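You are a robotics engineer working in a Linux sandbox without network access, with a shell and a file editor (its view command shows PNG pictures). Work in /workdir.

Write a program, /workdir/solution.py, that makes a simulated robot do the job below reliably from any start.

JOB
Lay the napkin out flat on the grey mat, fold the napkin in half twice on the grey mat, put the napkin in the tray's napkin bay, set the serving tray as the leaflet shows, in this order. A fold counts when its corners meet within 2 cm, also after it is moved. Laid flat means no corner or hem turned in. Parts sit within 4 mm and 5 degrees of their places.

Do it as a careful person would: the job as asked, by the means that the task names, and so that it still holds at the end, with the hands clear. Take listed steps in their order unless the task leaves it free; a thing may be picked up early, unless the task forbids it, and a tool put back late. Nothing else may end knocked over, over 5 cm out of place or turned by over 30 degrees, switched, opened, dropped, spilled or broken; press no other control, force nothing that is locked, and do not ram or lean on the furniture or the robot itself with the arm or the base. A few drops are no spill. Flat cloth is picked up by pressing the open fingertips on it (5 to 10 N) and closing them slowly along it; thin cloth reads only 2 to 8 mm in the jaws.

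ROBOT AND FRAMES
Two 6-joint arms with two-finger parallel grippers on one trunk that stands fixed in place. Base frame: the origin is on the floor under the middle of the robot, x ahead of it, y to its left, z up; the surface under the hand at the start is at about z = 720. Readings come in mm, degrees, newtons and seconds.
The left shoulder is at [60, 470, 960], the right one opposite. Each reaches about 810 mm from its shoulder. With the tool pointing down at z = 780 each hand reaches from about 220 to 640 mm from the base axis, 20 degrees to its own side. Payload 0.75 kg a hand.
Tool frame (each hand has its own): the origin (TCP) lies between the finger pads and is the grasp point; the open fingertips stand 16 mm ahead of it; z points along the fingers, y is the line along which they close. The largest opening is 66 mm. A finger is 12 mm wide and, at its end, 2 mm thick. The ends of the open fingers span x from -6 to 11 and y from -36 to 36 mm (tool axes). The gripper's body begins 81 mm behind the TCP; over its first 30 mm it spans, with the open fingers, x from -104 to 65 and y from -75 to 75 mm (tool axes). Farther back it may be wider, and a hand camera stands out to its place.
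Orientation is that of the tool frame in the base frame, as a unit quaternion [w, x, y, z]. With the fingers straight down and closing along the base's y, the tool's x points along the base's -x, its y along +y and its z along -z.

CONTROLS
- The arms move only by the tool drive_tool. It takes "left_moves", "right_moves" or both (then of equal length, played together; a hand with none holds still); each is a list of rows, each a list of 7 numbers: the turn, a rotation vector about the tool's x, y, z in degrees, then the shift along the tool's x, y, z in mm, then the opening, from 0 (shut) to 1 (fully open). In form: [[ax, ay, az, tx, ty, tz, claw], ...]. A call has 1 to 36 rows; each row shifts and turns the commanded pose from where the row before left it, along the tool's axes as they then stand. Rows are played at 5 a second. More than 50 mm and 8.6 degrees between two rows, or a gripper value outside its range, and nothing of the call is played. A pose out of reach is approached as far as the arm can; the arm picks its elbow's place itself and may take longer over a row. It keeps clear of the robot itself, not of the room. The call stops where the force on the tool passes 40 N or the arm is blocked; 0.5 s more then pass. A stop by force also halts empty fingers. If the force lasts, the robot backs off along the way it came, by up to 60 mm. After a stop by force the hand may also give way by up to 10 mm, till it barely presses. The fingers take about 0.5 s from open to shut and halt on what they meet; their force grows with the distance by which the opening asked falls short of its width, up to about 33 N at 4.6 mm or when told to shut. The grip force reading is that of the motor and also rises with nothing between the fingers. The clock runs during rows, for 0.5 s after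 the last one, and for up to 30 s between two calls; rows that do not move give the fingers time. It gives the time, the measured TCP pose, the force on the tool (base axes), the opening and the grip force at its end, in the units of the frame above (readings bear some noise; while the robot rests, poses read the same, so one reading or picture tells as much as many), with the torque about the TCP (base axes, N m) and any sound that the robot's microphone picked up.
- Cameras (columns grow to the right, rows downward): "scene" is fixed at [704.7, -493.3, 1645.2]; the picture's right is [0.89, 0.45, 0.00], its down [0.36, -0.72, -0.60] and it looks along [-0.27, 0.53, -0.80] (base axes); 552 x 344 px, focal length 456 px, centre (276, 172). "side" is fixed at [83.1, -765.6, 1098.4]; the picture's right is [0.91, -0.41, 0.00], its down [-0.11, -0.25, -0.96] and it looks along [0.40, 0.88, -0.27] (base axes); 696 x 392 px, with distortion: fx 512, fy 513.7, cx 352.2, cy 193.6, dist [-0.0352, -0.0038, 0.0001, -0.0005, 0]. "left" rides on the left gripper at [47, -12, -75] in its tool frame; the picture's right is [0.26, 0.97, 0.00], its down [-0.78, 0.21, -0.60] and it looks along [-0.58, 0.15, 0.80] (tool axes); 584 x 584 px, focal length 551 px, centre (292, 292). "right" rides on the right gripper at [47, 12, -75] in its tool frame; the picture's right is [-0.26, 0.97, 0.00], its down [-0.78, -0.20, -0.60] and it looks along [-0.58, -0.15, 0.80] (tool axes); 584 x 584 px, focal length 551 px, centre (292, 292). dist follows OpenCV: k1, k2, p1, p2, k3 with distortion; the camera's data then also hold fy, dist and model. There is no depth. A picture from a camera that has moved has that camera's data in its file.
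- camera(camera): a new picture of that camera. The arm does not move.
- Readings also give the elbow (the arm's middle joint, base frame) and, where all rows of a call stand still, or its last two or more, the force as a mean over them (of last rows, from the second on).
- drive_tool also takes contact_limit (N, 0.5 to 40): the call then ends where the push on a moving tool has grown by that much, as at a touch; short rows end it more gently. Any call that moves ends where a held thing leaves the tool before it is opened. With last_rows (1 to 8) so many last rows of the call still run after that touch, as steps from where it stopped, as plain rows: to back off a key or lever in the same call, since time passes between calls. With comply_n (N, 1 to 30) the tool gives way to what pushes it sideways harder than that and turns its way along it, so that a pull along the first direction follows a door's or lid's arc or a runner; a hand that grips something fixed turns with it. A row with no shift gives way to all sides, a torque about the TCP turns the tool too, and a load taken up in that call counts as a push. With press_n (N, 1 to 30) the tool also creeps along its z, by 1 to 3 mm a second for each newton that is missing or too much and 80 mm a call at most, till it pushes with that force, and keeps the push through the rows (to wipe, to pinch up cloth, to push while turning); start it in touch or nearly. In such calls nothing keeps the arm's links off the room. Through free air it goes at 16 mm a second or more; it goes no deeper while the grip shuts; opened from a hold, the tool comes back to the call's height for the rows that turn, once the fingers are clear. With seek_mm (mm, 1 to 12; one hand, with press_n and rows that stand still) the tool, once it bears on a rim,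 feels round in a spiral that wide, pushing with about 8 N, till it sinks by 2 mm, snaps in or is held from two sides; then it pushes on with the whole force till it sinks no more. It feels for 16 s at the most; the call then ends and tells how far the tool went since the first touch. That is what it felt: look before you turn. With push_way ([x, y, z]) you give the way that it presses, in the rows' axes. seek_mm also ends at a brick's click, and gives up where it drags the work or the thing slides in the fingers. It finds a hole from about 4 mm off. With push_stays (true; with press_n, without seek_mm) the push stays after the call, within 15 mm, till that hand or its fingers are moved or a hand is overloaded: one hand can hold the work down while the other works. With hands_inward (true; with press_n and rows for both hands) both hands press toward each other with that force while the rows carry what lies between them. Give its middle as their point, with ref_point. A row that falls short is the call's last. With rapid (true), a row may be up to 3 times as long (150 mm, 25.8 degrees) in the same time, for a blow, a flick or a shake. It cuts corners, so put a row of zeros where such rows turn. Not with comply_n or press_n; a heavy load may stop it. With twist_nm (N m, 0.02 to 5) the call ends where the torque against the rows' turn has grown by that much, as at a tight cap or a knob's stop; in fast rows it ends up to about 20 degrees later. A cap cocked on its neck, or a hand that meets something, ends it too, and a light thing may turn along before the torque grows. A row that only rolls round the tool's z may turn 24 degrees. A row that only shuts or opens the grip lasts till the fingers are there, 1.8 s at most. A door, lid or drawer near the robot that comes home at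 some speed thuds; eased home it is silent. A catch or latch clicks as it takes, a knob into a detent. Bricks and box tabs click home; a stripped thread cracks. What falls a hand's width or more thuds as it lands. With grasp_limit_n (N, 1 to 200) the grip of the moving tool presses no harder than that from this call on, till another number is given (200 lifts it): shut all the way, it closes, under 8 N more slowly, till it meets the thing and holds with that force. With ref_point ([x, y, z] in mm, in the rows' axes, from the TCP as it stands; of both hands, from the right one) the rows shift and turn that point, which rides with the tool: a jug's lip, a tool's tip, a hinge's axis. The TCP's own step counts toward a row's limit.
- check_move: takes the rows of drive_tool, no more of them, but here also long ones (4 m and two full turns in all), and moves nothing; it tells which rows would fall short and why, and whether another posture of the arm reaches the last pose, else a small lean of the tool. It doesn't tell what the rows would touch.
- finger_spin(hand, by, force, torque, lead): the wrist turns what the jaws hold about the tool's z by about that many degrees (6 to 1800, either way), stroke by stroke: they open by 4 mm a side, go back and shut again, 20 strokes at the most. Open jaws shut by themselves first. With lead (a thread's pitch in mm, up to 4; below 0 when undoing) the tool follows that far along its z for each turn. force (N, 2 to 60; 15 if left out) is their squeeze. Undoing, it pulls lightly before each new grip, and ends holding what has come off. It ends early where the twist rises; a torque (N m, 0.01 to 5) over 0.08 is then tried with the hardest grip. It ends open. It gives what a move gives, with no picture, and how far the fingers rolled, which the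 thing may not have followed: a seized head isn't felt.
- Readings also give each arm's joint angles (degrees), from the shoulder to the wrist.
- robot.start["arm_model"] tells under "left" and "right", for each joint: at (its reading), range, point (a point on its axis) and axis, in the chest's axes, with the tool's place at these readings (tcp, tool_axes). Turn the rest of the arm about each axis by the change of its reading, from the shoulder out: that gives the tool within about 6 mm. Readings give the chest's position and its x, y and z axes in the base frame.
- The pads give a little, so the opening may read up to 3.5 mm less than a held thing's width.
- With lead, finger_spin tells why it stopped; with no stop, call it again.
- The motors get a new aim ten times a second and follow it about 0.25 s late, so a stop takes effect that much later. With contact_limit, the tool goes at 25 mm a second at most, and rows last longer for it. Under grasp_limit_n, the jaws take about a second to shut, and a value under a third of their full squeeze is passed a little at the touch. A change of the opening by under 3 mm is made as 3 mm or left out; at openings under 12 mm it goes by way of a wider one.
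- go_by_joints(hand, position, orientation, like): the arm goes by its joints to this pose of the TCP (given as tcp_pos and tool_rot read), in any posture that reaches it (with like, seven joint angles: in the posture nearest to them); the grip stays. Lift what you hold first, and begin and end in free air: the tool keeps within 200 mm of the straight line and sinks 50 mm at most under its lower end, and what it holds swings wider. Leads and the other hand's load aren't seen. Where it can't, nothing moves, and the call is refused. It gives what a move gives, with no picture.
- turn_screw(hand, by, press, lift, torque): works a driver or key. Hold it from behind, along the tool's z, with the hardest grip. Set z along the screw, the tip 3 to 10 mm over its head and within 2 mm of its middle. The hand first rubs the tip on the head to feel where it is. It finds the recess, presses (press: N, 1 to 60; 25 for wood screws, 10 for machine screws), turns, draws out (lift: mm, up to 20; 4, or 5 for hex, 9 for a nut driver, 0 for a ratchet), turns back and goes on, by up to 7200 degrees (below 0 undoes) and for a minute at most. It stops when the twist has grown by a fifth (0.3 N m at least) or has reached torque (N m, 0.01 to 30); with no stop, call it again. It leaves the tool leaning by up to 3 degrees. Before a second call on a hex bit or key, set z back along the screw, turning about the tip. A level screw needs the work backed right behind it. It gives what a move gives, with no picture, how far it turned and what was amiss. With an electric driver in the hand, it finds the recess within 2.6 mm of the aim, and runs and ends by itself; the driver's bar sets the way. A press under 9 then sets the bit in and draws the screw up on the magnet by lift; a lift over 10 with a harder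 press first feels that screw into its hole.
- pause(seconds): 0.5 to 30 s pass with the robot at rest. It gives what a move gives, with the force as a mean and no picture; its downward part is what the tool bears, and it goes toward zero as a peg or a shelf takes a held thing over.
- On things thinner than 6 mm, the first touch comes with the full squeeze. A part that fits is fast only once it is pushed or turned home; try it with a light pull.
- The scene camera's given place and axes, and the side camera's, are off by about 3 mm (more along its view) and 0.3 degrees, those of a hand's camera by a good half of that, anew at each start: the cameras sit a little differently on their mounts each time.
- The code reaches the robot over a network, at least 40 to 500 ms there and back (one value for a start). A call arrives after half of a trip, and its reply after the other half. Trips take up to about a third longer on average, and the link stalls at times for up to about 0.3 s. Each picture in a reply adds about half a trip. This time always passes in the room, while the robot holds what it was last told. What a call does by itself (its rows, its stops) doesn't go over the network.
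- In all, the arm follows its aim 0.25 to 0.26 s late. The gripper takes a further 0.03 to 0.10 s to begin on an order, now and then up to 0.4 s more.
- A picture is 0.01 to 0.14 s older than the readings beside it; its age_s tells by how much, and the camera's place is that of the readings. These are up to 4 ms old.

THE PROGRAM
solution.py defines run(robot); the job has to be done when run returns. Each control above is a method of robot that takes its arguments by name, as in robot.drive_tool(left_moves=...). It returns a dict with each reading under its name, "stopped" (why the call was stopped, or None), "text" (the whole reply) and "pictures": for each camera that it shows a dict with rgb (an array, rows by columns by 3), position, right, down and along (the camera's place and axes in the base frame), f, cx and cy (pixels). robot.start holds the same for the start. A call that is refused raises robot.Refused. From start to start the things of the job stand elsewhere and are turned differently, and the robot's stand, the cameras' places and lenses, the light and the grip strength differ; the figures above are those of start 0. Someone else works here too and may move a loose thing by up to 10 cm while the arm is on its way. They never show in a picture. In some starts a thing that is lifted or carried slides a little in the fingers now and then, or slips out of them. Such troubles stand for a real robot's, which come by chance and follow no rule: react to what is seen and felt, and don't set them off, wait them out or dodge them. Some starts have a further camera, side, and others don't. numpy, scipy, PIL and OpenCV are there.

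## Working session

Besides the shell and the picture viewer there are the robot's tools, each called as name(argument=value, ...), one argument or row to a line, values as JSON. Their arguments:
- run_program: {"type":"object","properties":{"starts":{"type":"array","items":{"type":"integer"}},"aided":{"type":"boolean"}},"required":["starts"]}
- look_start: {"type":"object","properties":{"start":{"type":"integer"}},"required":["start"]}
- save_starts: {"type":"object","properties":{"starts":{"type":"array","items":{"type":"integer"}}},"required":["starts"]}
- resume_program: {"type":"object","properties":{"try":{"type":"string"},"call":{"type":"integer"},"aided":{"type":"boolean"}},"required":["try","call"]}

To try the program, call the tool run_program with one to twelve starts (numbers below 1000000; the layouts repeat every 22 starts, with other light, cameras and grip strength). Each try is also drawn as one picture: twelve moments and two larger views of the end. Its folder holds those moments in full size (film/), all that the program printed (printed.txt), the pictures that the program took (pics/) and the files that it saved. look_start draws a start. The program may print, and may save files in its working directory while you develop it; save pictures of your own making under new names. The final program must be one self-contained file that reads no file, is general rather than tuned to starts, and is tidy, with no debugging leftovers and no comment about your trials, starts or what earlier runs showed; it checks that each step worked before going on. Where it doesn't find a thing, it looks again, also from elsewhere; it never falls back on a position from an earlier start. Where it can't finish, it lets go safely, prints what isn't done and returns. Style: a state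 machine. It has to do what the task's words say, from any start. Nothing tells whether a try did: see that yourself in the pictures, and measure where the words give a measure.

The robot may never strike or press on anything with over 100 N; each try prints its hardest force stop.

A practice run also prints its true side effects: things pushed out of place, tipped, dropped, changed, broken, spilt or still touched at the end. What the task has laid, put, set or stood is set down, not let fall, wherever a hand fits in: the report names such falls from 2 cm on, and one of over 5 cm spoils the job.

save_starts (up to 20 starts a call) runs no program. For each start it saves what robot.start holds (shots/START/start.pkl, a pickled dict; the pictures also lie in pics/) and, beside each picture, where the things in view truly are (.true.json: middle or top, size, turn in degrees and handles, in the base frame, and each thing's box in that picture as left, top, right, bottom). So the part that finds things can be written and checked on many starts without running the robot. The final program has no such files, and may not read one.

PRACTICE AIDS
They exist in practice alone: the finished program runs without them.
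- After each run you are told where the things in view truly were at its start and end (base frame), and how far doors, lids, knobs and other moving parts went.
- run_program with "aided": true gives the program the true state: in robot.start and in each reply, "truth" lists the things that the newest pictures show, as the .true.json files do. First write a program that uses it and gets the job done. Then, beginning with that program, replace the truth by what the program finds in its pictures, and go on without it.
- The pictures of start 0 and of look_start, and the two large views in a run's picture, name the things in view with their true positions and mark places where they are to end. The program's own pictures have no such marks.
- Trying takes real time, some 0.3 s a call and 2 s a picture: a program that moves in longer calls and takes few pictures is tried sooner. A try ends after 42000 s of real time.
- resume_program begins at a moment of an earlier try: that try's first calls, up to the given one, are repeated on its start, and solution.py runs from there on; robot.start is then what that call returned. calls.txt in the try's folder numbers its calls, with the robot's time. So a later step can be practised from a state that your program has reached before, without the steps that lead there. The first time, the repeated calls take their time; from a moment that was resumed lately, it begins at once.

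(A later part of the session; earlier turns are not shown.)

```bash
cd /workdir && sed -n 300,675p src/a_core.py
```

```text
        """The spot on the table at that x and that far from the shoulder, toward the other arm."""
        across = np.sqrt(radius ** 2 - (x - self.shoulder[0]) ** 2)
        return np.array([x, self.shoulder[1] - self.side * across, TABLE])

    def overlooking(self, spot, height):
        """A stop from which the camera looks down at a spot, as steeply as the arm allows."""
        out = heading(self.azimuth(spot))
        ways = [(slant, share) for slant in range(0, 66, 3) for share in (1.0, 0.88, 0.76)]
        for slant, share in sorted(ways, key=lambda way: way[0] - 200 * way[1]):
            stop = self.sighting(spot + height * share * (turn(np.cross(out, UP) * slant) @ UP), spot, bearing(out))
            if stop:
                return stop
        raise Trouble(f"the {self.name} camera cannot look at {np.round(spot)}")

    def sighting(self, eye, target, yaw=None):
        """A stop that puts the hand's camera at eye, looking at target; None if it is out of reach."""
        mirror = np.array([1, self.side, 1])
        way = unit(np.asarray(target, float) - eye)
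        yaw = bearing(way) if yaw is None else yaw
        tilt = np.degrees(np.arctan2(way @ heading(yaw), -way[2]))
        R = facing(yaw, tilt - 36)
        R = turn_between(R @ (CAMERA_SIGHT * mirror), way) @ R
        p = eye - R @ (CAMERA_PLACE * mirror)
        return (p, R, JAW) if self.reaches(p, R) else None


# ---------------------------------------------------------------- pictures

FINGER_SHAPES = ([[0, 118], [135, 105], [132, 195], [0, 435]],
                 [[445, 245], [472, 192], [584, 255], [584, 584], [505, 584]])


class View:
    """A picture with its camera; a hand camera's place follows the arm's calibration."""

    def __init__(self, name, picture, arm=None):
        self.name, self.arm, self.rgb = name, arm, np.asarray(picture["rgb"])
        self.focal = np.array([picture["f"], picture.get("fy", picture["f"])])
        self.centre = np.array([picture["cx"], picture["cy"]])
        self.bulge = np.array(picture.get("dist", [0.0, 0.0]))[:2]
        u, _, v = np.linalg.svd(np.array([picture["right"], picture["down"], picture["along"]]).T)
        self.given = (np.array(picture["position"], float), u @ v)
        self.joints = arm.joints if arm else None
        self.width = arm.width if arm else None
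        self.locate()

    def located(self, offsets, mount):
        p, R = self.given
        shift, change = self.arm.error(self.joints, offsets)
        return shift + change @ (p + R @ mount[3:]), change @ R @ turn(mount[:3])

    def locate(self):
        self.eye, self.axes = self.located(self.arm.offsets, self.arm.mount) if self.arm else self.given

    def project(self, points):
        """Pixel indices of points; those behind the camera land far outside."""
        c = (np.asarray(points, float) - self.eye) @ self.axes
        x = np.where(c[..., 2:] > 1, c[..., :2] / np.maximum(c[..., 2:], 1), 50.0)
        r2 = np.minimum((x ** 2).sum(-1, keepdims=True), 1.5)
        return x * (1 + self.bulge[0] * r2 + self.bulge[1] * r2 ** 2) * self.focal + self.centre - 0.5

    def own_rays(self, pixels):
        x = seen = (np.asarray(pixels, float) + 0.5 - self.centre) / self.focal
        for _ in range(4):
            r2 = (x ** 2).sum(-1, keepdims=True)
            x = seen / (1 + self.bulge[0] * r2 + self.bulge[1] * r2 ** 2)
        return unit(np.concatenate([x, np.ones_like(x[..., :1])], -1))

    def on_level(self, pixels, z):
        rays = self.own_rays(pixels) @ self.axes.T
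        return self.eye + rays * ((z - self.eye[2]) / np.minimum(rays[..., 2:], -1e-3))

    def shows(self, image, points):
        """What an image of this view holds at a grid of points; NaN where they are not seen."""
        image = image.astype(np.float32)
        image[self.free() == 0] = np.nan
        return cv2.remap(image, self.project(points).astype(np.float32), None, cv2.INTER_LINEAR,
                         borderValue=(np.nan,) * 3)

    def free(self):
        """The part of the picture that the open fingers leave free."""
        mask = np.ones(self.rgb.shape[:2], np.uint8)
        if self.arm:
            for shape in FINGER_SHAPES:
                cv2.fillPoly(mask, [np.array(shape)], 0)
            mask = cv2.erode(mask if self.name == "left" else mask[:, ::-1].copy(), np.ones((11, 11), np.uint8))
        return mask


# ------------------------------------------------------------------ motion

class Body:
    """Both arms and the cameras, moved in true poses."""

    ROW_MM, ROW_DEGREES, ROWS = 46.0, 7.9, 36

    def __init__(self, robot):
        self.robot = robot
        self.left, self.right = Arm("left", robot.start), Arm("right", robot.start)
        self.arms = (self.left, self.right)

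    def other(self, arm):
        return self.right if arm is self.left else self.left

    def take(self, reply):
        for arm in self.arms:
            arm.read(reply)
        return reply

    def view(self, camera):
        arm = camera if isinstance(camera, Arm) else None
        name = arm.name if arm else camera
        return View(name, self.robot.camera(camera=name)["pictures"][name], arm)

    def wait(self, seconds):
        self.take(self.robot.pause(seconds=seconds))

    def drive(self, aims, **options):
        """Play rows through the aims, {arm: [(place, axes, opening), ...]} as the motors read them.

        Returns why they were cut short, or None.
        """
        count = len(next(iter(aims.values())))
        for first in range(0, count, self.ROWS):
            moves = {arm.name + "_moves": [arm.row(*pose) for pose in poses[first:first + self.ROWS]] for arm, poses in aims.items()}
            reply = self.take(self.robot.drive_tool(**moves, **options))
            stopped = reply["stopped"] or next((key for key in reply if "out of reach" in key), None)
            if stopped:
                for arm in aims:
                    arm.command, arm.slack = arm.read_pose, np.zeros(6)
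                return stopped
        return None

    def follow(self, curves, speed=200.0, **options):
        """Move along curves, {arm: t -> (joint angles, opening)} with t from 0 to 1, at up to speed mm/s."""
        gaps = {}
        for arm, curve in curves.items():
            p, R = arm.chain(curve(0)[0] - arm.offsets)[:2]
            gaps[arm] = arm.command[0] - p, turn_vector(arm.command[1] @ R.T)

        def aims_at(arm, times):
            for t in times:
                q, opening = curves[arm](t)
                p, R = arm.chain(q - arm.offsets)[:2]
                left = max(0.0, 1 - 4 * t)
                yield p + gaps[arm][0] * left, turn(gaps[arm][1] * left) @ R, opening

        fine = np.linspace(0, 1, 61)
        effort = np.zeros(len(fine) - 1)
        for arm, curve in curves.items():
            poses = list(aims_at(arm, fine))
            effort = np.maximum(effort, np.abs(np.diff([curve(t)[0] for t in fine], axis=0)).max(1) / 14)
            effort = np.maximum(effort, [max(norm(b[0] - a[0]) / min(speed / 5, self.ROW_MM),
                                             norm(turn_vector(a[1].T @ b[1])) / self.ROW_DEGREES)
                                         for a, b in zip(poses, poses[1:])])
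        done = np.concatenate([[0], np.cumsum(effort + 1e-6)])
        ramp = 2 if done[-1] > 2 else 0
        for count in range(int(np.ceil(done[-1])) + ramp, 400):
            steps = np.minimum(np.minimum(np.arange(count) + 1, count - np.arange(count)), ramp + 1)
            times = np.interp(np.cumsum(steps) / steps.sum() * done[-1], done, fine)
            aims = {arm: list(aims_at(arm, times)) for arm in curves}
            if all(norm(b[0] - a[0]) < 49.5 and norm(turn_vector(a[1].T @ b[1])) < 8.5
                   for arm, poses in aims.items() for a, b in zip([arm.command] + poses, poses)):
                return self.drive(aims, **options)
        raise Trouble("no smooth way was found for the arm")

    def route(self, arm, *stops):
        """A curve from here through stops (place, axes, opening); None keeps a value."""
        joints, openings = [arm.joints + arm.offsets], [arm.opening]
        for p, R, opening in stops:
            if R is None:
                R = arm.nearest_attitude(p, *arm.stance(*arm.chain(joints[-1])[:2]))
            joints += list(arm.line(joints[-1], p, R)[1:])
            openings.append(openings[-1] if opening is None else opening)
        table = np.column_stack([joints, np.interp(np.linspace(0, 1, len(joints)), np.linspace(0, 1, len(openings)), openings)])

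        def curve(t):
            row = np.array([np.interp(t, np.linspace(0, 1, len(table)), column) for column in table.T])
            return row[:6], row[6]
        return curve

    def move(self, stops, **options):
        """Take arms through their stops, {arm: [stop, ...]}; a way that falls short is taken up again."""
        for _ in range(3):
            stopped = self.follow({arm: self.route(arm, *way) for arm, way in stops.items()}, **options)
            if not stopped:
                return
            if "out of reach" not in stopped:
                raise Trouble(stopped)
            stops = {arm: way[-1:] for arm, way in stops.items()}
        raise Trouble("an arm did not get where it was sent")

    def go(self, arm, *stops, **options):
        self.move({arm: stops}, **options)

    def go_both(self, left_stops, right_stops, **options):
        self.move({self.left: left_stops, self.right: right_stops}, **options)

    def grip(self, arm, opening, rows=1, **options):
        return self.drive({arm: [(*arm.command, w) for w in np.linspace(arm.opening, opening, rows + 1)[1:]]},
                          **options)

    def play_joints(self, arm, aims):
        """Send the motors through (joint angles, opening), in as many rows as that takes."""
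        poses = [(*arm.command, arm.opening)]
        for q, opening in aims:
            (last_p, last_R, last_opening), (p, R) = poses[-1], arm.chain(q - arm.offsets)[:2]
            twist = turn_vector(R @ last_R.T)
            for share in np.linspace(0, 1, 2 + int(max(norm(p - last_p) / self.ROW_MM, norm(twist) / self.ROW_DEGREES)))[1:]:
                poses.append((last_p + (p - last_p) * share, turn(twist * share) @ last_R, last_opening + (opening - last_opening) * share))
        return self.drive({arm: poses[1:]})

    def feel_friction(self, arm):
        """Come to the present posture from either side, to learn how far friction holds the shoulder and the elbow back."""
        q, lags = arm.posture(*arm.command) + arm.offsets, []
        for way in (1, -1):
            self.play_joints(arm, [(q - way * step, arm.opening) for step in (2, 4, 4, 3, 2, 1.2, 0.5, 0)])
            arm.gauge()
            lags.append(arm.lag)
        log('   friction', arm.name, np.round((lags[0] - lags[1]) / 2 / arm.play(q), 2).tolist(), np.round((lags[0] + lags[1]) / 2, 2).tolist())  #D
        arm.friction[1:3] *= np.clip((lags[0] - lags[1]) / 2 / arm.play(q), 0.3, 2)[1:3]

    def trace(self, arm, poses, newtons=0.0):
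        """Take a free hand exactly through poses (place, axes): each joint is sent ahead by its play, the way it turns."""
        arm.gauge()
        last, pulled, aims = arm.solve(*arm.pose, arm.joints), arm.slack, []
        play = arm.play(last)
        sag = arm.lag - play * pulled
        for p, R in poses:
            q = arm.posture(p, R)
            moved = np.abs(q - last) > 0.12
            pulled, last = np.where(moved, np.sign(q - last), pulled), np.where(moved, q, last)
            arm.lag = sag + play * pulled
            aims.append((q + arm.yielding(q, newtons) + arm.lag, arm.opening))
        return self.play_joints(arm, aims)

    def settle(self, arm, p, R=None, within=1.5, tries=3):
        """Work off what the soft joints lag behind a pose."""
        for _ in range(tries):
            here, axes = arm.pose
            twist = np.zeros(3) if R is None else turn_vector(R @ axes.T)
            if norm(p - here) < within and norm(twist) < within / 2:
                break
            step = (p - here) * min(1.0, 20 / max(norm(p - here), 1e-6))
            if self.drive({arm: [(arm.command[0] + step, turn(np.clip(twist, -3, 3)) @ arm.command[1], arm.opening)]}):
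                break

    def bear(self, arm, poses, newtons):
        """Press the fingertips down through poses (place of the tips, axes, opening)."""
        postures = [(arm.posture(tips - R[:, 2] * TIP, R), opening) for tips, R, opening in poses]
        return self.play_joints(arm, [(q + arm.yielding(q, newtons) + arm.lag, opening) for q, opening in postures])

    def touch(self, arm, spot, R, opening, within=2.0):
        """Set the fingertips down on a spot; returns the spot at the height at which they met it."""
        over, miss = spot - R[:, 2] * TIP, np.zeros(3)
        self.go(arm, (over + 50 * UP, R, opening), (over + 20 * UP, R, opening), speed=160)
        for tries_left in (2, 1, 0):
            for height in (14, 7):
                self.settle(arm, over + height * UP - miss, R, within=1.0, tries=1)
            if arm.tips[2] > spot[2] + 11:
                self.settle(arm, over + 7 * UP - miss, R, within=1.0, tries=1)
            arm.gauge()
            self.bear(arm, [(spot - miss + UP * z, R, opening) for z in (3, 0, 0)], 2)
            for _ in range(4):
                height = arm.tips[2]
                self.bear(arm, [(at(spot - miss, height), R, opening)], 4)
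                if height - arm.tips[2] < 1.2:
                    break
            off = at(arm.tips - spot, 0)
            if not tries_left or abs(off @ R[:, 1]) < within and norm(off) < 2.5 * within:
                return at(spot - miss, arm.tips[2])
            miss = miss + 0.6 * off
            self.go(arm, (over + 30 * UP, R, opening))

    def hover(self, arm, p, R, opening=None):
        """Bring the free hand exactly to a pose from above, so that its joints are ready to go on downward."""
        self.go(arm, (p + 26 * UP, R, opening), speed=110)
        for rises in ((18, 12), (5, 0)):
            ceiling = max(arm.place[2] - 2, p[2] - 3)
            self.trace(arm, [(at(p, min(p[2] + rise, ceiling)), R) for rise in rises])
            log('      hover', round(ceiling + 2 - p[2]), arm.place - p)  #D

    def lower(self, arm, poses):
        """Lower what the hand holds exactly along poses (place, axes), pressing lightly on what it meets."""
        first, R = poses[0]
        self.hover(arm, first + 9 * UP, R)
        log('      over', arm.place - first - 9 * UP)  #D
        self.trace(arm, [(first + rise * UP, R) for rise in (5, 2.5)] + poses, 1.5)
        log('      down', arm.place - poses[-1][0], arm.force)  #D

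    def push(self, arm, pushes, enough=np.inf):
        """Push straight down with growing force, or until the hand has sunk far enough, and ease off."""
        tips, R, most = arm.tips, arm.pose[1], max(arm.strength(*arm.pose), 8)
        for newtons in pushes:
            self.bear(arm, [(at(tips, arm.tips[2] - 1), R, arm.opening)] * 2, min(newtons, most))
            log('      push', min(newtons, most), arm.tips - tips, arm.force)  #D
            if newtons >= most or norm(arm.force) > 28 or newtons > 12 and tips[2] - arm.tips[2] > enough:
                break
        self.bear(arm, [(at(tips, arm.tips[2]), R, arm.opening)], 0)

    def pinch(self, arm, spot, R, opening, newtons=5.0, within=2.0):
        """Gather flat cloth between the fingertips."""
        spot = self.touch(arm, spot, R, opening, within)
        widths = [opening, *np.linspace(opening, 0, 2 + int(opening / 5))]
        for _ in range(3):
            if not self.bear(arm, [(spot, R, width) for width in widths], newtons):
                break
            widths = np.linspace(arm.width, 0, 2 + int(arm.width / 5))
        log('   pinch', spot, 'tips', arm.tips - spot, 'w', arm.width, 'F', arm.force)  #D
        self.check_grip(arm)

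    def check_grip(self, arm, least=0.3, back=(0, 0, 0)):
        if arm.width < least:
            self.let_go(arm, back)
            raise Trouble("the fingers did not get hold of the cloth")

    def nip(self, arm, spot, R, opening):
        """Close the fingertips on a spot without pressing down, so that they take only what stands higher."""
        p = spot - R[:, 2] * TIP
        self.go(arm, (p + 75 * UP, R, opening), speed=180)
        self.hover(arm, p + 16 * UP, R)
        self.trace(arm, [(p + rise * UP, R) for rise in (10, 5, 2, 0)])
        pic(self, arm, 'nip'); log('   toe', arm.place - p)  #D
        self.grip(arm, 0, 5)
        log('   nip w', arm.width)  #D
        self.check_grip(arm)

    def arch(self, arm, spot, R):
        """Push cloth up into an arch between the fingertips and leave it standing; returns the height of its foot."""
        spot = self.touch(arm, spot, R, JAW, within=3)
        self.bear(arm, [(spot, R, width) for width in [JAW, *np.arange(JAW, V('aw', 36, 24) - 1, -3)]], 12)
        self.bear(arm, [(spot + UP * rise, R, arm.opening) for rise in (6, 12, 12)], 0)
        return spot[2]

    def scoop(self, arm, edge, way, depth):
        """Slip the lower of the slanted fingers that way under a raised edge, and close on it."""
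        R, gape = facing(bearing(way) - 90, 0, 45), 54
        p = edge + unit(way + UP) * gape / 2 - R[:, 2] * TIP
        self.go(arm, (p - way * 10 + 70 * UP, R, gape), speed=180)
        self.hover(arm, p - way * 10 + 14 * UP, R)
        self.trace(arm, [(p - way * 8 + rise * UP, R) for rise in (8, 3, 1)])
        self.trace(arm, [(p + way * run, R) for run in np.linspace(-6, depth, 5)])
        pic(self, arm, 'scoop'); log('   toe', arm.place - p)  #D
        self.grip(arm, 0, 4)
        log('   scoop w', arm.width)  #D

    def wipe(self, arm, spot, way):
        """Pin cloth on a spot with one fingertip, and sweep the other that way, close over it."""
        R = turn(np.cross(way, UP) * 5) @ arm.standing(spot, arm.handy(spot, bearing(way) + 90))
        line = R[:, 1] * np.sign(R[:, 1] @ way)
        spot = self.touch(arm, spot + line * 7, R, 14, within=4) - line * 7
        self.bear(arm, [(spot + line * width / 2, R, width) for width in np.linspace(14, JAW, 8)], 3)
        self.go(arm, (arm.place + 70 * UP, None, None))

    def slide(self, arm, spot, goal, turned=0.0):
        """Press the open fingertips on cloth and take it along to the goal, turning with it."""
        yaw = arm.azimuth((spot + goal) / 2)
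        first, last = arm.standing(spot, yaw - turned / 2), arm.standing(goal, yaw + turned / 2)
        way, spot = at(goal - spot, 0), self.touch(arm, spot, first, 40, within=6)
        self.bear(arm, [(spot + way * t, turn(turn_vector(last @ first.T) * t) @ first, 40)
                        for t in ease(np.linspace(0, 1, 4 + int(norm(way) / 18)))], 6)
        self.go(arm, (arm.place + 60 * UP, None, None))

    def smooth_out(self, arm, way):
        """Set pinched cloth down that way on, and stroke it flat with the opening fingers."""
        tips, R = arm.tips, arm.pose[1]
        spot, arm.lag = at(tips + way, TABLE), np.zeros(6)
        self.go(arm, (spot - way * 0.4 + 12 * UP - R[:, 2] * TIP, R, None), speed=80)
        self.bear(arm, [(spot, R, 0)], 1)
        self.bear(arm, [(spot, R, opening) for opening in (0, 14, 28, 42)], 3)
        self.go(arm, (arm.place + 90 * UP, None, None))

    def let_go(self, arm, back=(0, 0, 0)):
        """Open a little, so that the fingers take no cloth along, and rise."""
        self.grip(arm, 24, 2)
        self.go(arm, (arm.place + back + 20 * UP, None, None), (arm.place + back + 90 * UP, None, JAW), speed=140)
```

```bash
cd /workdir && python3 tools/f1.py 216 2>&1 | cut -c1-220; for s in 102 132 144 167 125 121 162; do echo "== $s"; grep -E "rel |tips -?[0-9]|flap|arc |scoop w|nip w|inside|bay margin|Trouble|!!" runs/216_start$s/log.txt | cut -c1-200; done
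```

```text
 98 [294] off -4.1 w3.0 R1.6 | hem 328 hem 371 off -3.4 w2.4 hang dz R-1 L-4 span 314 laid R[-29, 7] L[-16, -2] seen R[-29, 7] L[-14, 0]
102 [210] off -3.4 w2.0 R2.0 | hem 369 off -9.4 w2.0 hang dz R-8 L-4 span 313 laid R[-25, -15] L[-3, -31] seen R[-25, -15] L[-4, -29]
121 [198] off -3.2 w1.9 R1.9 | hem 368 off -3.3 w1.9 hang dz R-2 L-6 span 315 laid R[-16, 6] L[-9, 1] seen R[-15, 5] L[-7, 1]
125 [133] off -2.8 w2.2 R1.9 | hem 372 off -0.8 w2.4 hang dz R2 L-7 span 315 laid R[1, -54] L[-6, -1] seen R[0, -52] L[-6, 0]
132 [137] off -0.8 w2.0 R2.0 | hem 369 off -7.7 w2.3 hang dz R2 L-2 span 314 laid R[6, -2] L[-2, -20] seen R[6, -1] L[-5, -11]
144 [258] off -3.3 w2.1 R1.8 | hem 380 w1.8 hang dz R0 L26 span 308 laid R[16, 4] L[16, -15] seen R[15, 5] L[18, -14]
148 [147] off 2.5 w2.6 R1.9 | hem 382 off 0.6 w1.9 hang dz R6 L-6 span 316 laid R[-7, -7] L[-7, -1] seen R[-7, -10] L[-5, 0]
162 [118] off -4.9 w2.2 R1.6 | hem 362 off -0.3 w1.9 hang dz R2 L-8 span 316 laid R[-7, -1] L[-9, 1] seen R[-8, -1] L[-9, 0]
167 [199] off -4.6 w1.9 R1.9 | hem 373 w2.1 hang dz R6 L3 span 318 laid R[8, -2] L[1, 5] seen R[6, -1] L[-4, 6]
171 [202] off -4.6 w2.1 R1.9 | hem 376 w2.1 hang dz R-2 L0 span 314 laid R[17, 1] L[5, -9] seen R[15, 0] L[4, -8] !!too often
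== 102
[271]    rel start (crease,way,up) [[17, 184, -6], [-13, 181, -6], [-10, -196, -6], [5, -169, 16]]
[288]    scoop w 2.3
[294]    rel laid (crease,way,up) [[9, 10, -11], [-19, 3, -11], [2, -9, 28], [8, -5, -7]]
[294]    tips -19 3 736 384
[303]    rel end (crease,way,up) [[9, 7, -8], [-19, -1, -8], [2, 1, 22], [8, -7, -6]]
[303]    flap [ 68. 126.   4.] [13, 13, 13, 11, 10, 9, 9, 9, 9, 8, 7, 5, 4, 4, 4, 4, 5, 6, 6, 6, 6, 6, 6, 6, 7, 17, 21, 23, 24, 24, 25, 25, 23, 23, 22, 19, 17, 16, 15, 15, 13, 12, 11, 10, 10]
[303] == open_flap t=502.3 real=1164
[310]    nip w 2.3
[312]    arc 44 end [-2.7 -6.6 -3.5]
[321]    rel end (crease,way,up) [[19, 3, -10], [-11, -2, -11], [-13, 4, 24], [5, -4, -2]]
[321]    inside [ 7. 15. 20.]
[329]    scoop w 3.5
[330]    rel pinched (crease,way,up) [[18, 2, -10], [-11, -3, -11], [-13, 4, 24], [5, -4, -2]]
[340]    rel end (crease,way,up) [[16, 4, -10], [-15, 4, -10], [-6, -3, 24], [5, -5, -3]]
[340]    bay margin 2 [  7.5 -20.7] -2 [ 7.  9. 12.]
[355]    rel end (crease,way,up) [[16, 4, -10], [-15, 3, -10], [-6, -3, 24], [5, -5, -3]]
[355]    bay margin 10 [ 1.7 -7.1] -3 [ 5.  8. 10.]
== 132
[207]    rel start (crease,way,up) [[3, 187, 0], [-9, 182, 0], [1, -184, 0], [5, -185, 1]]
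[224]    scoop w 2.0
[230]    rel laid (crease,way,up) [[1, 2, -16], [-12, -4, -18], [-1, -4, 20], [12, 6, 14]]
[230]    tips -15 4 742 375
[239]    rel end (crease,way,up) [[-1, -3, -2], [-13, -8, -2], [3, 0, 6], [11, 11, -2]]
[239]    flap [ 68. 142.   4.] [19, 18, 17, 14, 13, 13, 13, 12, 8, 6, 5, 4, 4, 4, 4, 4, 4, 5, 5, 5, 5, 5, 6, 8, 10, 14, 14, 20, 20, 20, 20, 20, 20, 20, 19, 18, 18, 16, 15, 14, 13, 13, 13, 12, 11]
[239] == open_flap t=418.9 real=989
[246]    nip w 8.6
[248]    arc 79 end [ 0.2 -8.1 -2.3]
[257]    rel end (crease,way,up) [[5, -5, -1], [-11, -9, -1], [0, 3, 2], [6, 11, -1]]
[257]    inside [ 6. 13. 32.]
[265]    scoop w 2.3
[266]    rel pinched (crease,way,up) [[5, -5, -1], [-11, -9, -1], [0, 3, 2], [6, 11, -1]]
[276]    rel end (crease,way,up) [[4, 0, -1], [-14, 0, -1], [2, -6, 4], [7, 7, -1]]
[276]    bay margin 9 [  5.  -15.8] 1 [ 5.  7. 22.]
== 144
[316]    rel start (crease,way,up) [[-9, 195, -2], [5, -178, -2], [0, -193, -2], [4, 177, 7]]
[333]    scoop w 2.1
[339]    rel laid (crease,way,up) [[-15, 11, -16], [10, -3, 6], [6, -1, 18], [-1, -7, -8]]
[339]    tips -18 3 739 393
[348]    rel end (crease,way,up) [[-17, 6, -4], [10, -2, 2], [6, 6, 2], [0, -10, -1]]
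[348]    flap [ 68. 140.   4.] [9, 9, 9, 9, 8, 7, 6, 6, 6, 6, 5, 5, 5, 5, 4, 4, 4, 5, 6, 6, 7, 7, 7, 7, 7, 16, 16, 16, 16, 16, 16, 15, 15, 15, 14, 14, 13, 12, 12, 11, 11, 11, 11, 11, 11]
[348] == open_flap t=599.5 real=1395
[355]    nip w 2.1
[357]    arc 78 end [  2.  -10.3   3.7]
[366]    rel end (crease,way,up) [[-15, 6, -1], [8, -2, 1], [6, 5, 1], [1, -10, 0]]
[366]    inside [ 7. 12. 17.]
[374]    scoop w 1.8
[375]    rel pinched (crease,way,up) [[-16, 6, -1], [8, -2, 1], [6, 5, 0], [1, -9, 0]]
[385]    rel end (crease,way,up) [[-15, 8, 11], [8, -4, -5], [9, -4, -4], [-2, 0, -3]]
[385]    bay margin -14 [13.8 40.2] -5 [ 7. 13. 18.]
[400]    rel end (crease,way,up) [[-17, 14, -3], [8, -7, 0], [9, -7, 2], [0, 0, 0]]
[400]    bay margin 13 [-6.4 11.8] -6 [ 7. 10. 15.]
== 167
[264]    rel start (crease,way,up) [[2, 185, -1], [-1, -184, 2], [2, -189, 1], [-3, 188, -1]]
[281]    scoop w 1.9
[287]    rel laid (crease,way,up) [[5, 5, -12], [-6, -5, 13], [0, -8, 14], [0, 8, -14]]
[287]    tips -19 6 737 374
[296]    rel end (crease,way,up) [[2, 2, -3], [-2, 1, 3], [4, -7, 3], [-3, 5, -3]]
[296]    inside [ 9. 25. 28.]
[304]    scoop w 1.7
[305]    rel pinched (crease,way,up) [[1, 2, -3], [-1, 0, 3], [3, -7, 4], [-3, 4, -3]]
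[315]    rel end (crease,way,up) [[2, 11, -2], [-3, -10, 2], [3, -16, 2], [-2, 15, -2]]
[315]    bay margin 10 [ 6.1 -3.4] 1 [ 5. 20. 24.]
== 125
[217]    rel start (crease,way,up) [[4, 191, 0], [3, 185, -2], [-7, -192, -2], [0, -183, 4]]
[234]    scoop w 1.6
[236] !! take_end the fingers did not get hold of the cloth
[244]    rel start (crease,way,up) [[10, 187, 0], [9, 181, -1], [-20, -189, -1], [2, -179, 2]]
[261]    scoop w 2.5
[267]    rel laid (crease,way,up) [[0, 9, -14], [-1, 1, -14], [-12, -16, 26], [12, 6, 0]]
[267]    tips -19 5 737 367
[276]    rel end (crease,way,up) [[-2, 3, -6], [-2, -4, -6], [-5, -5, 14], [10, 5, -2]]
[276]    flap [ 52. 142.   8.] [9, 9, 9, 9, 9, 8, 8, 8, 9, 9, 9, 10, 10, 13, 13, 14, 16, 18, 21, 21, 22, 23, 25, 25, 25, 25, 25, 25, 24, 19, 18, 17, 17, 16, 16, 12, 11, 10, 10, 9, 9, 9, 9, 9, 10]
[276] == open_flap t=465.2 real=1054
[283]    nip w 9.9
[285]    arc 79 end [  5.7 -10.6   3.2]
[294]    rel end (crease,way,up) [[2, 2, -4], [1, -4, -4], [-7, -3, 12], [4, 4, -4]]
[294]    inside [ 6.  9. 22.]
[302]    scoop w 0.0
[304] !! stow the fingers did not get hold of the cloth
[314]    rel end (crease,way,up) [[2, 2, -3], [1, -5, -4], [-7, -2, 11], [4, 4, -3]]
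[314]    inside [ 7. 10. 23.]
[322]    scoop w 0.0
[324] !! stow the fingers did not get hold of the cloth
[334]    rel end (crease,way,up) [[2, 2, -3], [1, -5, -4], [-7, -2, 11], [5, 4, -3]]
[334]    inside [ 6.5  9.  20. ]
[342]    scoop w 2.1
[343]    rel pinched (crease,way,up) [[2, 2, -3], [1, -4, -4], [-7, -2, 11], [5, 4, -3]]
[353]    rel end (crease,way,up) [[0, 11, -2], [-1, 7, -4], [-5, -11, 8], [6, -8, -2]]
[353]    bay margin 5 [13.3 -7.7] 0 [ 7.  9. 14.]
== 121
[269]    rel start (crease,way,up) [[2, 188, -3], [3, 181, -3], [0, -194, -3], [-5, -176, 8]]
[286]    scoop w 1.9
[292]    rel laid (crease,way,up) [[-3, 1, -10], [-1, -6, -10], [4, 0, 20], [0, 5, -1]]
[292]    tips -17 4 737 382
[301]    rel end (crease,way,up) [[-4, -1, -3], [-3, -8, -3], [6, 4, 8], [1, 5, -3]]
[301]    flap [ 70. 142.   5.] [15, 15, 14, 14, 12, 11, 11, 11, 10, 8, 7, 6, 5, 5, 5, 5, 5, 5, 5, 5, 5, 5, 6, 6, 9, 13, 15, 16, 22, 23, 23, 24, 23, 23, 23, 22, 19, 19, 16, 16, 16, 14, 13, 12, 11]
[301] == open_flap t=603.3 real=1455
[308]    nip w 1.9
[310]    arc 80 end [-2.   0.6 -6.7]
[319]    rel end (crease,way,up) [[0, -8, -2], [2, -14, -2], [-3, 15, 4], [1, 7, -2]]
[319]    inside [3. 6. 9.]
[327]    scoop w 2.4
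[328]    rel pinched (crease,way,up) [[0, -8, -2], [2, -14, -2], [-3, 15, 4], [1, 7, -2]]
[338]    rel end (crease,way,up) [[0, -2, -2], [0, -5, -2], [0, 3, 6], [-1, 3, -2]]
[338]    bay margin -2 [  8.8 -26.7] 0 [4. 6. 7.]
[353]    rel end (crease,way,up) [[0, -2, -1], [0, -6, -2], [0, 4, 6], [-1, 4, -2]]
[353]    bay margin 15 [-4.1 -9.6] 0 [5. 7. 8.]
== 162
[177]    rel start (crease,way,up) [[0, 192, -1], [1, 183, -1], [-1, -191, -1], [0, -184, 4]]
[194]    scoop w 1.9
[200]    rel laid (crease,way,up) [[-7, 5, -15], [-5, -2, -15], [4, -3, 20], [8, 0, 11]]
[200]    tips -12 7 746 382
[209]    rel end (crease,way,up) [[-8, 2, -2], [-6, -6, -2], [6, 3, 4], [7, 2, -2]]
[209]    flap [ 60. 136.   7.] [16, 16, 15, 15, 12, 11, 11, 10, 10, 9, 8, 8, 7, 7, 7, 7, 7, 7, 7, 7, 8, 17, 18, 18, 18, 18, 18, 17, 17, 17, 16, 16, 15, 15, 14, 14, 14, 13, 13, 13, 12, 12, 12, 12, 11]
[209] == open_flap t=404.1 real=941
[216]    nip w 1.9
[218]    arc 49 end [  6.5 -16.4   5.7]
[227]    rel end (crease,way,up) [[-4, 2, -1], [-3, -6, -1], [3, 2, 2], [3, 1, -1]]
[227]    inside [ 5. 14. 17.]
[235]    scoop w 2.8
[236]    rel pinched (crease,way,up) [[-4, 2, -1], [-3, -6, -1], [4, 2, 2], [4, 2, -1]]
[246]    rel end (crease,way,up) [[-4, 3, -1], [-6, 0, -1], [4, -3, 3], [6, 1, -1]]
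[246]    bay margin 7 [  3.7 -21.8] 0 [4. 6. 7.]
```

```bash
cd /workdir && cat src/z_dev.py | sed -n 1,75p; cat src/h_job.py
```

```text
# ==== development only ====
import pickle, time, os, io, json, traceback
np.set_printoptions(suppress=True, precision=1, linewidth=220)
class _D: n = 0; truth = {}; t0 = time.time(); now = 0; last = None; tag = ''; calls = 0; variant = 0; opt = {}; state = ''
class _Spy:
    def __init__(s, robot):
        s._r = robot; s.start = robot.start; s.Refused = robot.Refused; _D.last = robot.start; _D.t0 = time.time()
        for t in robot.start.get('truth') or []: _D.truth[t['name']] = t
    def __getattr__(s, name):
        f = getattr(s._r, name)
        def call(**kw):
            if time.time() - _D.t0 > O('real', 2400): raise SystemError('out of real time')
            _D.calls += 1; r = f(**kw)
            for t in r.get('truth') or []: _D.truth[t['name']] = t
            if 'time' in r: _D.now = r['time']; _D.last = r
            open('text.txt','a').write(f'--- {_D.calls} {name} {[(k,len(v) if isinstance(v,list) else v) for k,v in kw.items()]}\n'+r.get('text','')+'\n')
            for k in r:
                if 'out of reach' in k: log('   SHORT', k[:10], r[k])
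            if r.get('stopped'): log('   STOP', name, r['stopped'][:110])
            if name == 'camera':
                p = dict(r['pictures'][kw['camera']])
                p.update(cam=kw['camera'], tag=_D.tag, state=_D.state, truth=r.get('truth'), calls=_D.calls, cal={a.name: (a.offsets, a.mount) for a in _D.body.arms},
                         read={k: v for k, v in _D.last.items() if k not in ('pictures', 'text', 'truth', 'arm_model')})
                pickle.dump(p, open(f'p{_D.n:03d}.pkl', 'wb')); _D.n += 1
            return r
        return call
def log(*a):
    with open('log.txt', 'a') as f: print(f'[{_D.calls}]', *a, file=f)
def dev_body(robot):
    if 'arm_model' not in robot.start: robot.start['arm_model'] = pickle.load(open('/workdir/shots/0/start.pkl', 'rb'))['arm_model']
    _D.body = Body(_Spy(robot)); return _D.body
def show(arm, tag=''):
    p = arm.place; lean, yaw, side = arm.stance(*arm.pose); yaw += arm.azimuth(p)
    log(tag, arm.name, p, f'lean {lean:.1f} side {side:.1f} yaw {yaw:.1f} w {arm.width}', 'F', arm.force)
def pic(b, cam, tag=''):
    _D.tag = tag; v = b.view(cam); _D.tag = ''; return v
def corners(): return np.array(_D.truth['napkin']['own_corners'], float)
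def gaps():
    c = corners(); return [int(norm(c[i] - c[j])) for i, j in ((0, 1), (1, 2), (2, 3), (3, 0), (0, 2), (1, 3))]
def nap(tag='', look=True):
    if not _D.truth: return
    if look and O('side', 0): pic(_D.body, 'side', tag + '_s')
    if look: pic(_D.body, 'scene', tag)
    t = _D.truth.get('napkin')
    if t: log(tag, 'NAP', corners().astype(int).tolist(), 'open', t['lies_open'], 'top', t['top_z'], 'gaps', gaps())
def rel(tag, way):
    if not _D.truth: return
    c = corners(); c = (c - c.mean(0)) @ np.array([np.cross(way, UP), way, UP]).T
    log('   rel', tag, '(crease,way,up)', np.round(c).astype(int).tolist())
def off(part, foot):
    t = _D.truth.get(part.name)
    return '' if t is None or foot is None else foot - np.array(t['centre']) + part.height / 2 * UP
def seat_error(part):
    t, tray = _D.truth.get(part.name), _D.truth.get('serving tray')
    if t is None: return ''
    if part.is_cap: base = np.array(_D.truth[part.seat.name]['centre']) + part.seat.height / 2 * UP
    else: base = Frame(tray['centre'], tray['yaw'] + 90, (1, 1)).place(WELLS_X, part.seat, TRAY_TOP)
    return 'TRUE', np.array(t['centre']) - part.height / 2 * UP - base, 'tilt', t['tilt'], tray['centre'][:2]
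def start_no(): return int(os.getcwd().split('start')[-1].split('_')[0])
class _P(pickle.Pickler):
    def persistent_id(s, o):
        if isinstance(o, Arm): return ('arm', o.name)
        if isinstance(o, Body): return ('body',)
        if globals().get(type(o).__name__) is type(o) and type(o).__module__ == Arm.__module__: return ('obj', type(o).__name__, o.__dict__)
class _U(pickle.Unpickler):
    def persistent_load(s, k):
        if k[0] == 'arm': return getattr(_D.body, k[1])
        if k[0] == 'body': return _D.body
        o = object.__new__(globals()[k[1]]); o.__dict__.update(k[2]); return o
def save_state(job, name):
    arms = [(a.offsets, a.mount, a.command, a.opening, a.lag, a.slack, a.friction) for a in _D.body.arms]
    _P(open(f's{_D.calls:04d}_{name}.pkl', 'wb')).dump((name, _D.calls, arms, {k: v for k, v in job.__dict__.items()}, _D.truth))
def fix_shapes(job):


# ------------------------------------------------------------------ the job

# For each pair of survey pictures and each hand: place, lean and yaw.
SURVEY = [(((300, 330, 1080), -10, -30), ((230, -280, 1050), -5, 10)),
          (((250, 170, 1060), 0, 10), ((330, -330, 1020), -15, 60)),
          (((430, 330, 980), -15, -95), ((260, -170, 940), 5, -20)),
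          (((330, 110, 940), 15, -40), ((470, -330, 960), 0, 110)),
          (((300, 420, 1150), -15, -5), ((300, -40, 1030), 5, 20)),
          (((480, 380, 1200), -25, 100), ((380, -60, 930), 25, 70)),
          (((400, 30, 960), 20, 0), ((300, -400, 1000), 0, 30)),
          (((480, 120, 1000), 10, -130), ((380, -330, 900), 15, 40))]

# Where the job goes on after a trouble in each state.
FALLBACK = dict(survey="survey", find_napkin="find_napkin", lift_napkin="find_napkin", pass_tip="take_hem", take_hem="take_hem",
                lay_double="take_hem", take_neighbour="lift_napkin", lay_flat="take_hem", spread="lift_napkin",
                hand_over_hem="spread", pinch_hem="spread", fold_first="spread", settle_strip="lift_napkin", take_end="settle_strip",
                fold_second="settle_strip", check_square="lift_napkin", open_flap="check_square", stow="check_square", check_bay="lift_napkin",
                find_parts="find_parts", choose_way="find_parts", aim_at_seat="find_parts", take_part="find_parts",
                carry_part="put_back", seat_part="put_back", stand_part="put_back", put_back="find_parts",
                check_part="find_parts", press_cap="find_parts", check_tray="find_parts")
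# How often these states are tried before the napkin is taken up anew.
TRIES = dict(pass_tip=8, take_hem=12, spread=3, settle_strip=4, check_square=7)


class Job(NapkinSteps, TraySteps):
    """The state machine."""

    def __init__(self, body):
        self.body, self.left, self.right = body, body.left, body.right
        self.tray = self.mat = self.napkin_place = None
        self.napkin_yaw = 0.0
        self.troubles, self.fallback, self.visits = 0, "survey", Counter()
        self.missed, self.wanted = np.zeros(3), None
        self.parts = all_parts()

    @property
    def bay(self):
        return Frame(self.tray.place(-40, 0), self.tray.yaw, (232, 250))

    def survey(self):
        """Look at the table from many sides, calibrate the arms by it and find the tray and the mat."""
        body, views = self.body, []
        for left, right in SURVEY:
            body.go_both([self.left.aim(*left, JAW)], [self.right.aim(*right, JAW)], speed=240)
            views += [body.view(arm) for arm in body.arms]
        miss, rays = calibrate(body.arms, views)
        if miss > 0.6 or min(rays) < 100:
            raise Trouble("the hands' pictures do not fit together")
        self.tray, self.mat = find_tray(views), find_mat(views)
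        self.napkin_place = Lying(views, TABLE + 25).frame.middle
        body.move({arm: [arm.aim((490, 190 * arm.side, 960), 20)] for arm in body.arms})
        for arm in body.arms:
            body.feel_friction(arm)
        return "lift_napkin"

    def free_hands(self, keeper=None):
        """Set down what the hands hold, but for the keeper, and raise them."""
        body = self.body
        for arm in body.arms:
            if arm is keeper:
                continue
            if arm.holds and not keeper:
                out = at(arm.place - arm.shoulder, 0)
                spot = arm.shoulder + unit(out) * min(norm(out), 710)
                if arm.place[2] > TABLE + 250:
                    spot = arm.within_reach(420, 700 if arm is self.right else 400)
                body.go(arm, (at(spot, min(arm.place[2], TABLE + 60)), None, None), speed=130)
            body.grip(arm, JAW, 2)
            body.go(arm, arm.aim(at(arm.place + [0, 60 * arm.side, 0], max(arm.place[2], TABLE + 200)), 40))

    def recover(self):
        """Make ready for the state that follows a trouble."""
        holder = next((arm for arm in self.body.arms if arm.holds), None)
        if self.fallback == "put_back" and self.part.is_in(self.move[0]):
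            return self.fallback
        if self.fallback in ("find_parts", "put_back"):
            for arm in self.body.arms:
                if arm.opening == 0:
                    self.body.grip(arm, min(arm.width + 14, JAW), 2)
            return "find_parts"
        if self.fallback == "take_hem" and holder:
            self.free_hands(holder)
            self.body.go(holder, holder.aim(at(holder.place, max(holder.place[2], TABLE + 300)), 70))
            return self.fallback
        self.free_hands()
        return "lift_napkin" if self.fallback == "take_hem" else self.fallback

    def run(self, state="survey"):
        while state and self.troubles <= O('troubles', 40):
            _D.state = state; _D.tag = ''; save_state(self, state); log(f'== {state} t={_D.now} real={time.time() - _D.t0:.0f}')  #D
            if state == O('until', None) and _D.calls > _D.begun: return  #D
            self.visits[state] += 1
            if self.visits[state] > TRIES.get(state, np.inf):
                log('!!', state, 'too often')  #D
                self.troubles, self.fallback, state = self.troubles + 1, "lift_napkin", "recover"
            try:
                state = getattr(self, state)()
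            except (Trouble, self.body.robot.Refused) as trouble:
                print(f"{state}: {trouble}")
                log('!!', state, trouble)  #D
                self.troubles, self.fallback, state = self.troubles + 1, FALLBACK.get(state, self.fallback), "recover"
```

```bash
cd /workdir && cat tools/tag.py | head -40; python3 tools/tag.py 216:102,132,144,171,121,162 "pinch_hem" "down line!" 380 0 4; cp view/m.png view/a.png; cat src/d_cloth_sight.py
```

```text
"""tag.py RUN state tag N half cols [centre]: crop of every picture with that tag, round the napkin (or a centre)"""
import sys,re;sys.path.insert(0,'/workdir/tools')
from geo import *
import warnings;warnings.simplefilter('ignore')
S=lib();run,st,tags,N,half,cols=sys.argv[1],sys.argv[2],sys.argv[3].split(),int(sys.argv[4]),int(sys.argv[5]),int(sys.argv[6]);ims=[]
only=run.split(':')[1].split(',') if ':' in run else None;run=run.split(':')[0]
for d in sorted(glob.glob(f'/workdir/runs/{run}_start*'),key=lambda d:int(d.split('start')[1])):
    s=d.split('start')[1]
    if only and s not in only: continue
    for p in pics(f'{run}:{s}'):
        if p['tag'] in tags and p['state'] in st.split():
            n=tr(p,'napkin');v=mkview(S,p);im=marked(S,p)
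            if half:
                c=np.array(eval(sys.argv[7]) if len(sys.argv)>7 else n['centre'] if n else (450,300,750),float);u=v.project(c);r=half*v.focal[0]/np.linalg.norm(c-v.eye)
                im=cv2.warpAffine(p['rgb'],np.array([[N/2/r,0,N/2-u[0]*N/2/r],[0,N/2/r,N/2-u[1]*N/2/r]]),(N,N),flags=cv2.INTER_CUBIC)
                for k,w in enumerate(v.project(np.array(n['own_corners'])) if n else []):
                    w=(w-u)*N/2/r+N/2;cv2.circle(im,(int(w[0]),int(w[1])),3,(0,255,255),1)
            else: im=cv2.resize(im,(N,N),interpolation=cv2.INTER_AREA)
            cv2.putText(im,f"{s} [{p['calls']}] {p['tag']}",(3,N-6),0,0.45,(255,255,0),1);ims.append(im)
mont(ims,cols,'/workdir/view/m.png')


# ------------------------------------------------------- seeing the napkin

NAPKIN = 372.0      # length of a hem
CHECK = NAPKIN / 12.5   # period of its pattern


def redness(rgb):
    r, g, b = np.moveaxis(rgb / (rgb.sum(-1, keepdims=True) + 40), -1, 0)
    return r - g - 1.6 * np.abs(g - b - 0.004) - np.maximum(g - b - 0.025, 0)


def checks(red):
    """The red checks of the napkin and the pink ones that adjoin them."""
    pink = cv2.morphologyEx((red > 0.028).astype(np.uint8), cv2.MORPH_OPEN, disc(3))
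    strong = cv2.morphologyEx((red > 0.085).astype(np.uint8), cv2.MORPH_OPEN, disc(3))
    _, labels = cv2.connectedComponents(pink)
    return np.isin(labels, np.unique(labels[(strong > 0) & (pink > 0)])).astype(np.uint8)


def outline_in(view, distance):
    """Where a picture shows the napkin (1), something else (0) or nothing that can be told (-1)."""
    per_mm = view.focal[0] / distance
    mask = cv2.morphologyEx(checks(redness(balanced(view))), cv2.MORPH_CLOSE, disc(24 * per_mm))
    mask = cv2.dilate(mask, disc(6 * per_mm)).astype(np.int8)
    mask[view.free() == 0] = -1
    return mask


def sample(image, pixels, outside):
    u = np.round(pixels).astype(int)
    inside = (u >= 0).all(-1) & (u < image.shape[1::-1]).all(-1)
    return np.where(inside, image[np.where(inside, u[..., 1], 0), np.where(inside, u[..., 0], 0)], outside)


def red_stripe(view, spot, way):
    """How far that way from a spot the middle of the nearest red stripe lies."""
    steps, rows = np.arange(-44.0, 45.0), np.arange(-30.0, 31.0, 2)[:, None]
    red = view.shows(redness(balanced(view)), spot + rows[..., None] * np.cross(way, UP) + steps[:, None] * way)
    weights = np.isfinite(red) * np.cos(steps / 90 * np.pi) ** 2 * np.cos(rows / 64 * np.pi) + 1e-9
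    red = np.clip(np.nan_to_num(red), 0, 0.25)
    wave = ((red - np.average(red, 1, weights, keepdims=True)) * weights).sum(0) @ np.exp(-2j * np.pi / CHECK * steps)
    return -CHECK * np.angle(wave) / (2 * np.pi)


def arch_mouth(view, spot, way):
    """The shadow under an arch in a hem that runs across that way, close by the spot."""
    points = spot + np.arange(-26.0, 17.0)[:, None, None] * way + np.arange(-28.0, 29.0)[:, None] * np.cross(way, UP)
    light = cv2.GaussianBlur(np.nan_to_num(view.shows(view.rgb[..., 0], points), nan=255), (0, 0), 3)
    log('   mouth', points.reshape(-1, 3)[light.argmin()] - spot, round(light.min() / np.median(light[0]), 2))  #D
    if light.min() > 0.8 * np.median(light[0]):
        raise Trouble("the hem did not rise")
    return points.reshape(-1, 3)[light.argmin()]


def relief(views, points):
    """How high over a grid of points the views agree best on the pattern."""
    images, heights, misfits = [np.log(balanced(view) + 20) for view in views], np.arange(-4.0, 40), []
    with warnings.catch_warnings(action="ignore"):
        for height in heights:
            layers = np.array([view.shows(image, points + height * UP) for view, image in zip(views, images)])
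            layers -= np.nanmean(layers + 0 * layers.sum(0), (1, 2), keepdims=True)
            misfits.append(cv2.GaussianBlur(np.fmin(np.sqrt(np.nanvar(layers, 0, ddof=1).sum(-1)), 0.3), (0, 0), 2))
    return ndimage.median_filter(heights[np.argmin(misfits, 0)], 5)


class Hanging:
    """The lower end of the hanging napkin, carved out by its outlines in several views."""

    def __init__(self, views, grip):
        self.views = views
        self.masks = [outline_in(view, norm(view.eye[:2] - grip[:2])) for view in views]
        span = np.arange(-170, 171, 4.0)
        grid = np.stack(np.meshgrid(grip[0] + span, grip[1] + span, np.arange(max(grip[2] - 600, TABLE + 40), grip[2] - 80, 4.0),
                                    indexing="ij"), -1)
        votes = np.array([sample(mask, view.project(grid), -1) for view, mask in zip(views, self.masks)])
        labels, _ = ndimage.label((votes != 0).all(0) & ((votes > 0).sum(0) >= 2), np.ones((3, 3, 3)))
        sizes = np.bincount(labels.ravel(), minlength=2)[1:]
        log('   voxels', sorted(sizes)[-3:])  #D
        if sizes.max() < 200:
            raise Trouble("the napkin is not seen hanging from the hand")
        self.tip = self.lowest(grid[np.isin(labels, 1 + np.flatnonzero(sizes > 0.05 * sizes.max()))])
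        # Seen edge-on, the very tip is too thin to show, so one view may miss it.
        self.tip = self.lowest(grid[(norm(grid - self.tip) < 38) & ((votes > 0).sum(0) >= 2)])
        self.sure = all(sample(mask, view.project(self.tip - 12 * UP), -1) >= 0 for view, mask in zip(views, self.masks))

    @staticmethod
    def lowest(points):
        points = points[points[:, 2] < points[:, 2].min() + 3]
        return points[np.argmin(norm(points - np.median(points, 0)))] + UP

    def section(self, height):
        """The middle of the napkin that far above its tip, and the way from there to one of its hems."""
        middle = self.tip
        for level in np.linspace(0, height, int(height / 6) + 1)[1:]:
            middle = at(middle, self.tip[2] + level)
            acrosses, middles, halves = [], [], []
            steps = np.arange(-level * 1.5 - 15, level * 1.5 + 15)
            for view, mask in zip(self.views, self.masks):
                across = unit(np.cross(UP, middle - view.eye))
                runs, count = ndimage.label(sample(mask, view.project(middle + steps[:, None] * across), -1) > 0)
                if count:
                    run = steps[runs == runs[runs > 0][np.argmin(np.abs(steps[runs > 0]))]]
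                    acrosses.append(across[:2])
                    middles.append(run.mean())
                    halves.append(max(np.ptp(run) / 2 - 3, 0))
            if len(acrosses) < 2:
                raise Trouble("the napkin's tip is not seen clearly")
            middle = middle + at(np.linalg.lstsq(acrosses, middles, rcond=None)[0], 0)
        ways = np.array([heading(a) for a in range(0, 180, 3)])
        shares = np.abs(ways[:, :2] @ np.transpose(acrosses))
        lengths = np.minimum(shares @ halves / (shares ** 2).sum(1), 1.1 * height)
        best = np.argmin(norm(shares * lengths[:, None] - halves))
        return middle, ways[best] * lengths[best]


class Lying:
    """The outline and pattern of the napkin where it lies, from views above it."""

    def __init__(self, views, level=TABLE + 1):
        self.level, points = level, plan(level)
        images = [balanced(view) for view in views]
        self.red = mosaic(views, map(redness, images), points)
        pink, strong = (cv2.morphologyEx((self.red > least).astype(np.uint8), cv2.MORPH_OPEN, disc(3))
                        for least in (0.026, 0.085))
        pink &= cv2.dilate(strong, disc(44 / CELL))
        labels, _ = ndimage.label(cv2.morphologyEx(pink, cv2.MORPH_CLOSE, disc(34 / CELL)))
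        sizes = np.bincount(labels.ravel(), minlength=2)[1:] * CELL ** 2
        if sizes.max() < 0.04 * NAPKIN ** 2:
            raise Trouble("the napkin is not seen")
        self.mask = self.with_white_checks(labels == 1 + sizes.argmax(), mosaic(views, [rgb.min(-1) for rgb in images], points))
        self.share = self.mask.sum() * CELL ** 2 / NAPKIN ** 2
        self.points = points[self.mask]
        self.outline = points[self.mask & ~ndimage.binary_erosion(self.mask)]
        self.hidden = points[self.mask & ndimage.binary_dilation(np.isnan(self.red), iterations=3)]
        middle, size, yaw = cv2.minAreaRect(self.outline[:, :2].astype(np.float32))
        self.frame = Frame(middle, wrap(yaw, 90), np.array(size if abs(wrap(yaw, 180)) < 45 else size[::-1]) + CELL)

    @staticmethod
    def with_white_checks(mask, light):
        """Add the light patches on the border of the coloured checks, unless they reach far out as the table does."""
        gap = ndimage.distance_transform_edt(~mask) * CELL
        ring = (gap > 14) & (gap < 30) & np.isfinite(light)
        total, weight = (cv2.GaussianBlur(np.where(ring, layer, 0).astype(np.float32), (0, 0), 10 / CELL) for layer in (light, 1))
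        patches, _ = ndimage.label((gap > 0) & (light * weight > 1.3 * total))
        mask = mask | ~np.isin(patches, [0, *np.unique(patches[gap > 20])])
        labels, _ = ndimage.label(cv2.morphologyEx(mask.astype(np.uint8), cv2.MORPH_OPEN, disc(3)))
        return ndimage.binary_fill_holes(labels == 1 + np.bincount(labels.ravel())[1:].argmax())

    def depth(self, spots):
        """How far inside the outline the spots lie."""
        cells = np.moveaxis(np.asarray(spots)[..., :2] - PLAN_CORNER, -1, 0) / CELL
        return ndimage.map_coordinates(ndimage.distance_transform_edt(self.mask) * CELL, cells.reshape(2, -1), order=1)

    def stripes(self, spot, yaws, reach=36.0):
        """Strength and phase, as complex numbers, of the stripes that cross each yaw round a spot."""
        offsets, red = self.points - at(spot, self.level), np.nan_to_num(np.clip(self.red[self.mask], 0, 0.25))
        near = norm(offsets) < reach
        weights = np.cos(norm(offsets[near]) / reach * np.pi / 2)
        red = (red[near] - np.average(red[near], weights=weights)) * weights / weights.sum()
        return np.exp(-2j * np.pi / CHECK * np.array([heading(yaw) for yaw in yaws]) @ offsets[near].T) @ red

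    def corner(self, outward):
        """The corner that points about that way: its place, the ways of its hems and how much is cut off it."""
        point = self.outline[np.argmax(self.outline @ heading(outward))]
        near = self.points[norm(self.points - point) < 50]
        inward = bearing(near.mean(0) - point)
        yaws = inward - 45 + np.arange(-30.0, 31.0)
        strength = np.abs(self.stripes(near.mean(0), yaws)) + np.abs(self.stripes(near.mean(0), yaws + 90))
        hems = np.array([heading(yaws[strength.argmax()] + angle) for angle in (0, 90)])
        place = at((np.min(near @ hems.T, 0) - CELL / 2) @ hems, self.level)
        return place, hems, norm(self.outline - place).min()

    def corners(self):
        """What corner() tells, for all four in the order of the frame's."""
        return [np.array(values) for values in zip(*[self.corner(self.frame.yaw + angle) for angle in (-135, -45, 45, 135)])]

    def hem(self, outward):
        """A point for each millimetre of the hem that faces that way, from its right end on."""
        first, last = (self.corner(outward + angle)[0] for angle in (-55, 55))
        along = unit(last - first)
        out = np.cross(along, UP)
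        runs, rises = (self.outline - first) @ along, (self.outline - first) @ out
        steps = np.arange(30, norm(last - first) - 25, 15)
        knots = np.array([first, *(first + along * step + out * rises[np.abs(runs - step) < 4].max() for step in steps), last])
        done = np.concatenate([[0], np.cumsum(norm(np.diff(knots, axis=0)))])
        return np.stack([np.interp(np.arange(done[-1]), done, column) for column in knots.T], -1)

    def align(self, yaw):
        """Take the side that is nearest to that yaw for the frame's x axis."""
        quarters = round((yaw - self.frame.yaw) / 90)
        self.frame = Frame(self.frame.middle, self.frame.yaw + 90 * quarters, np.roll(self.frame.size, quarters))
        return self.frame
```

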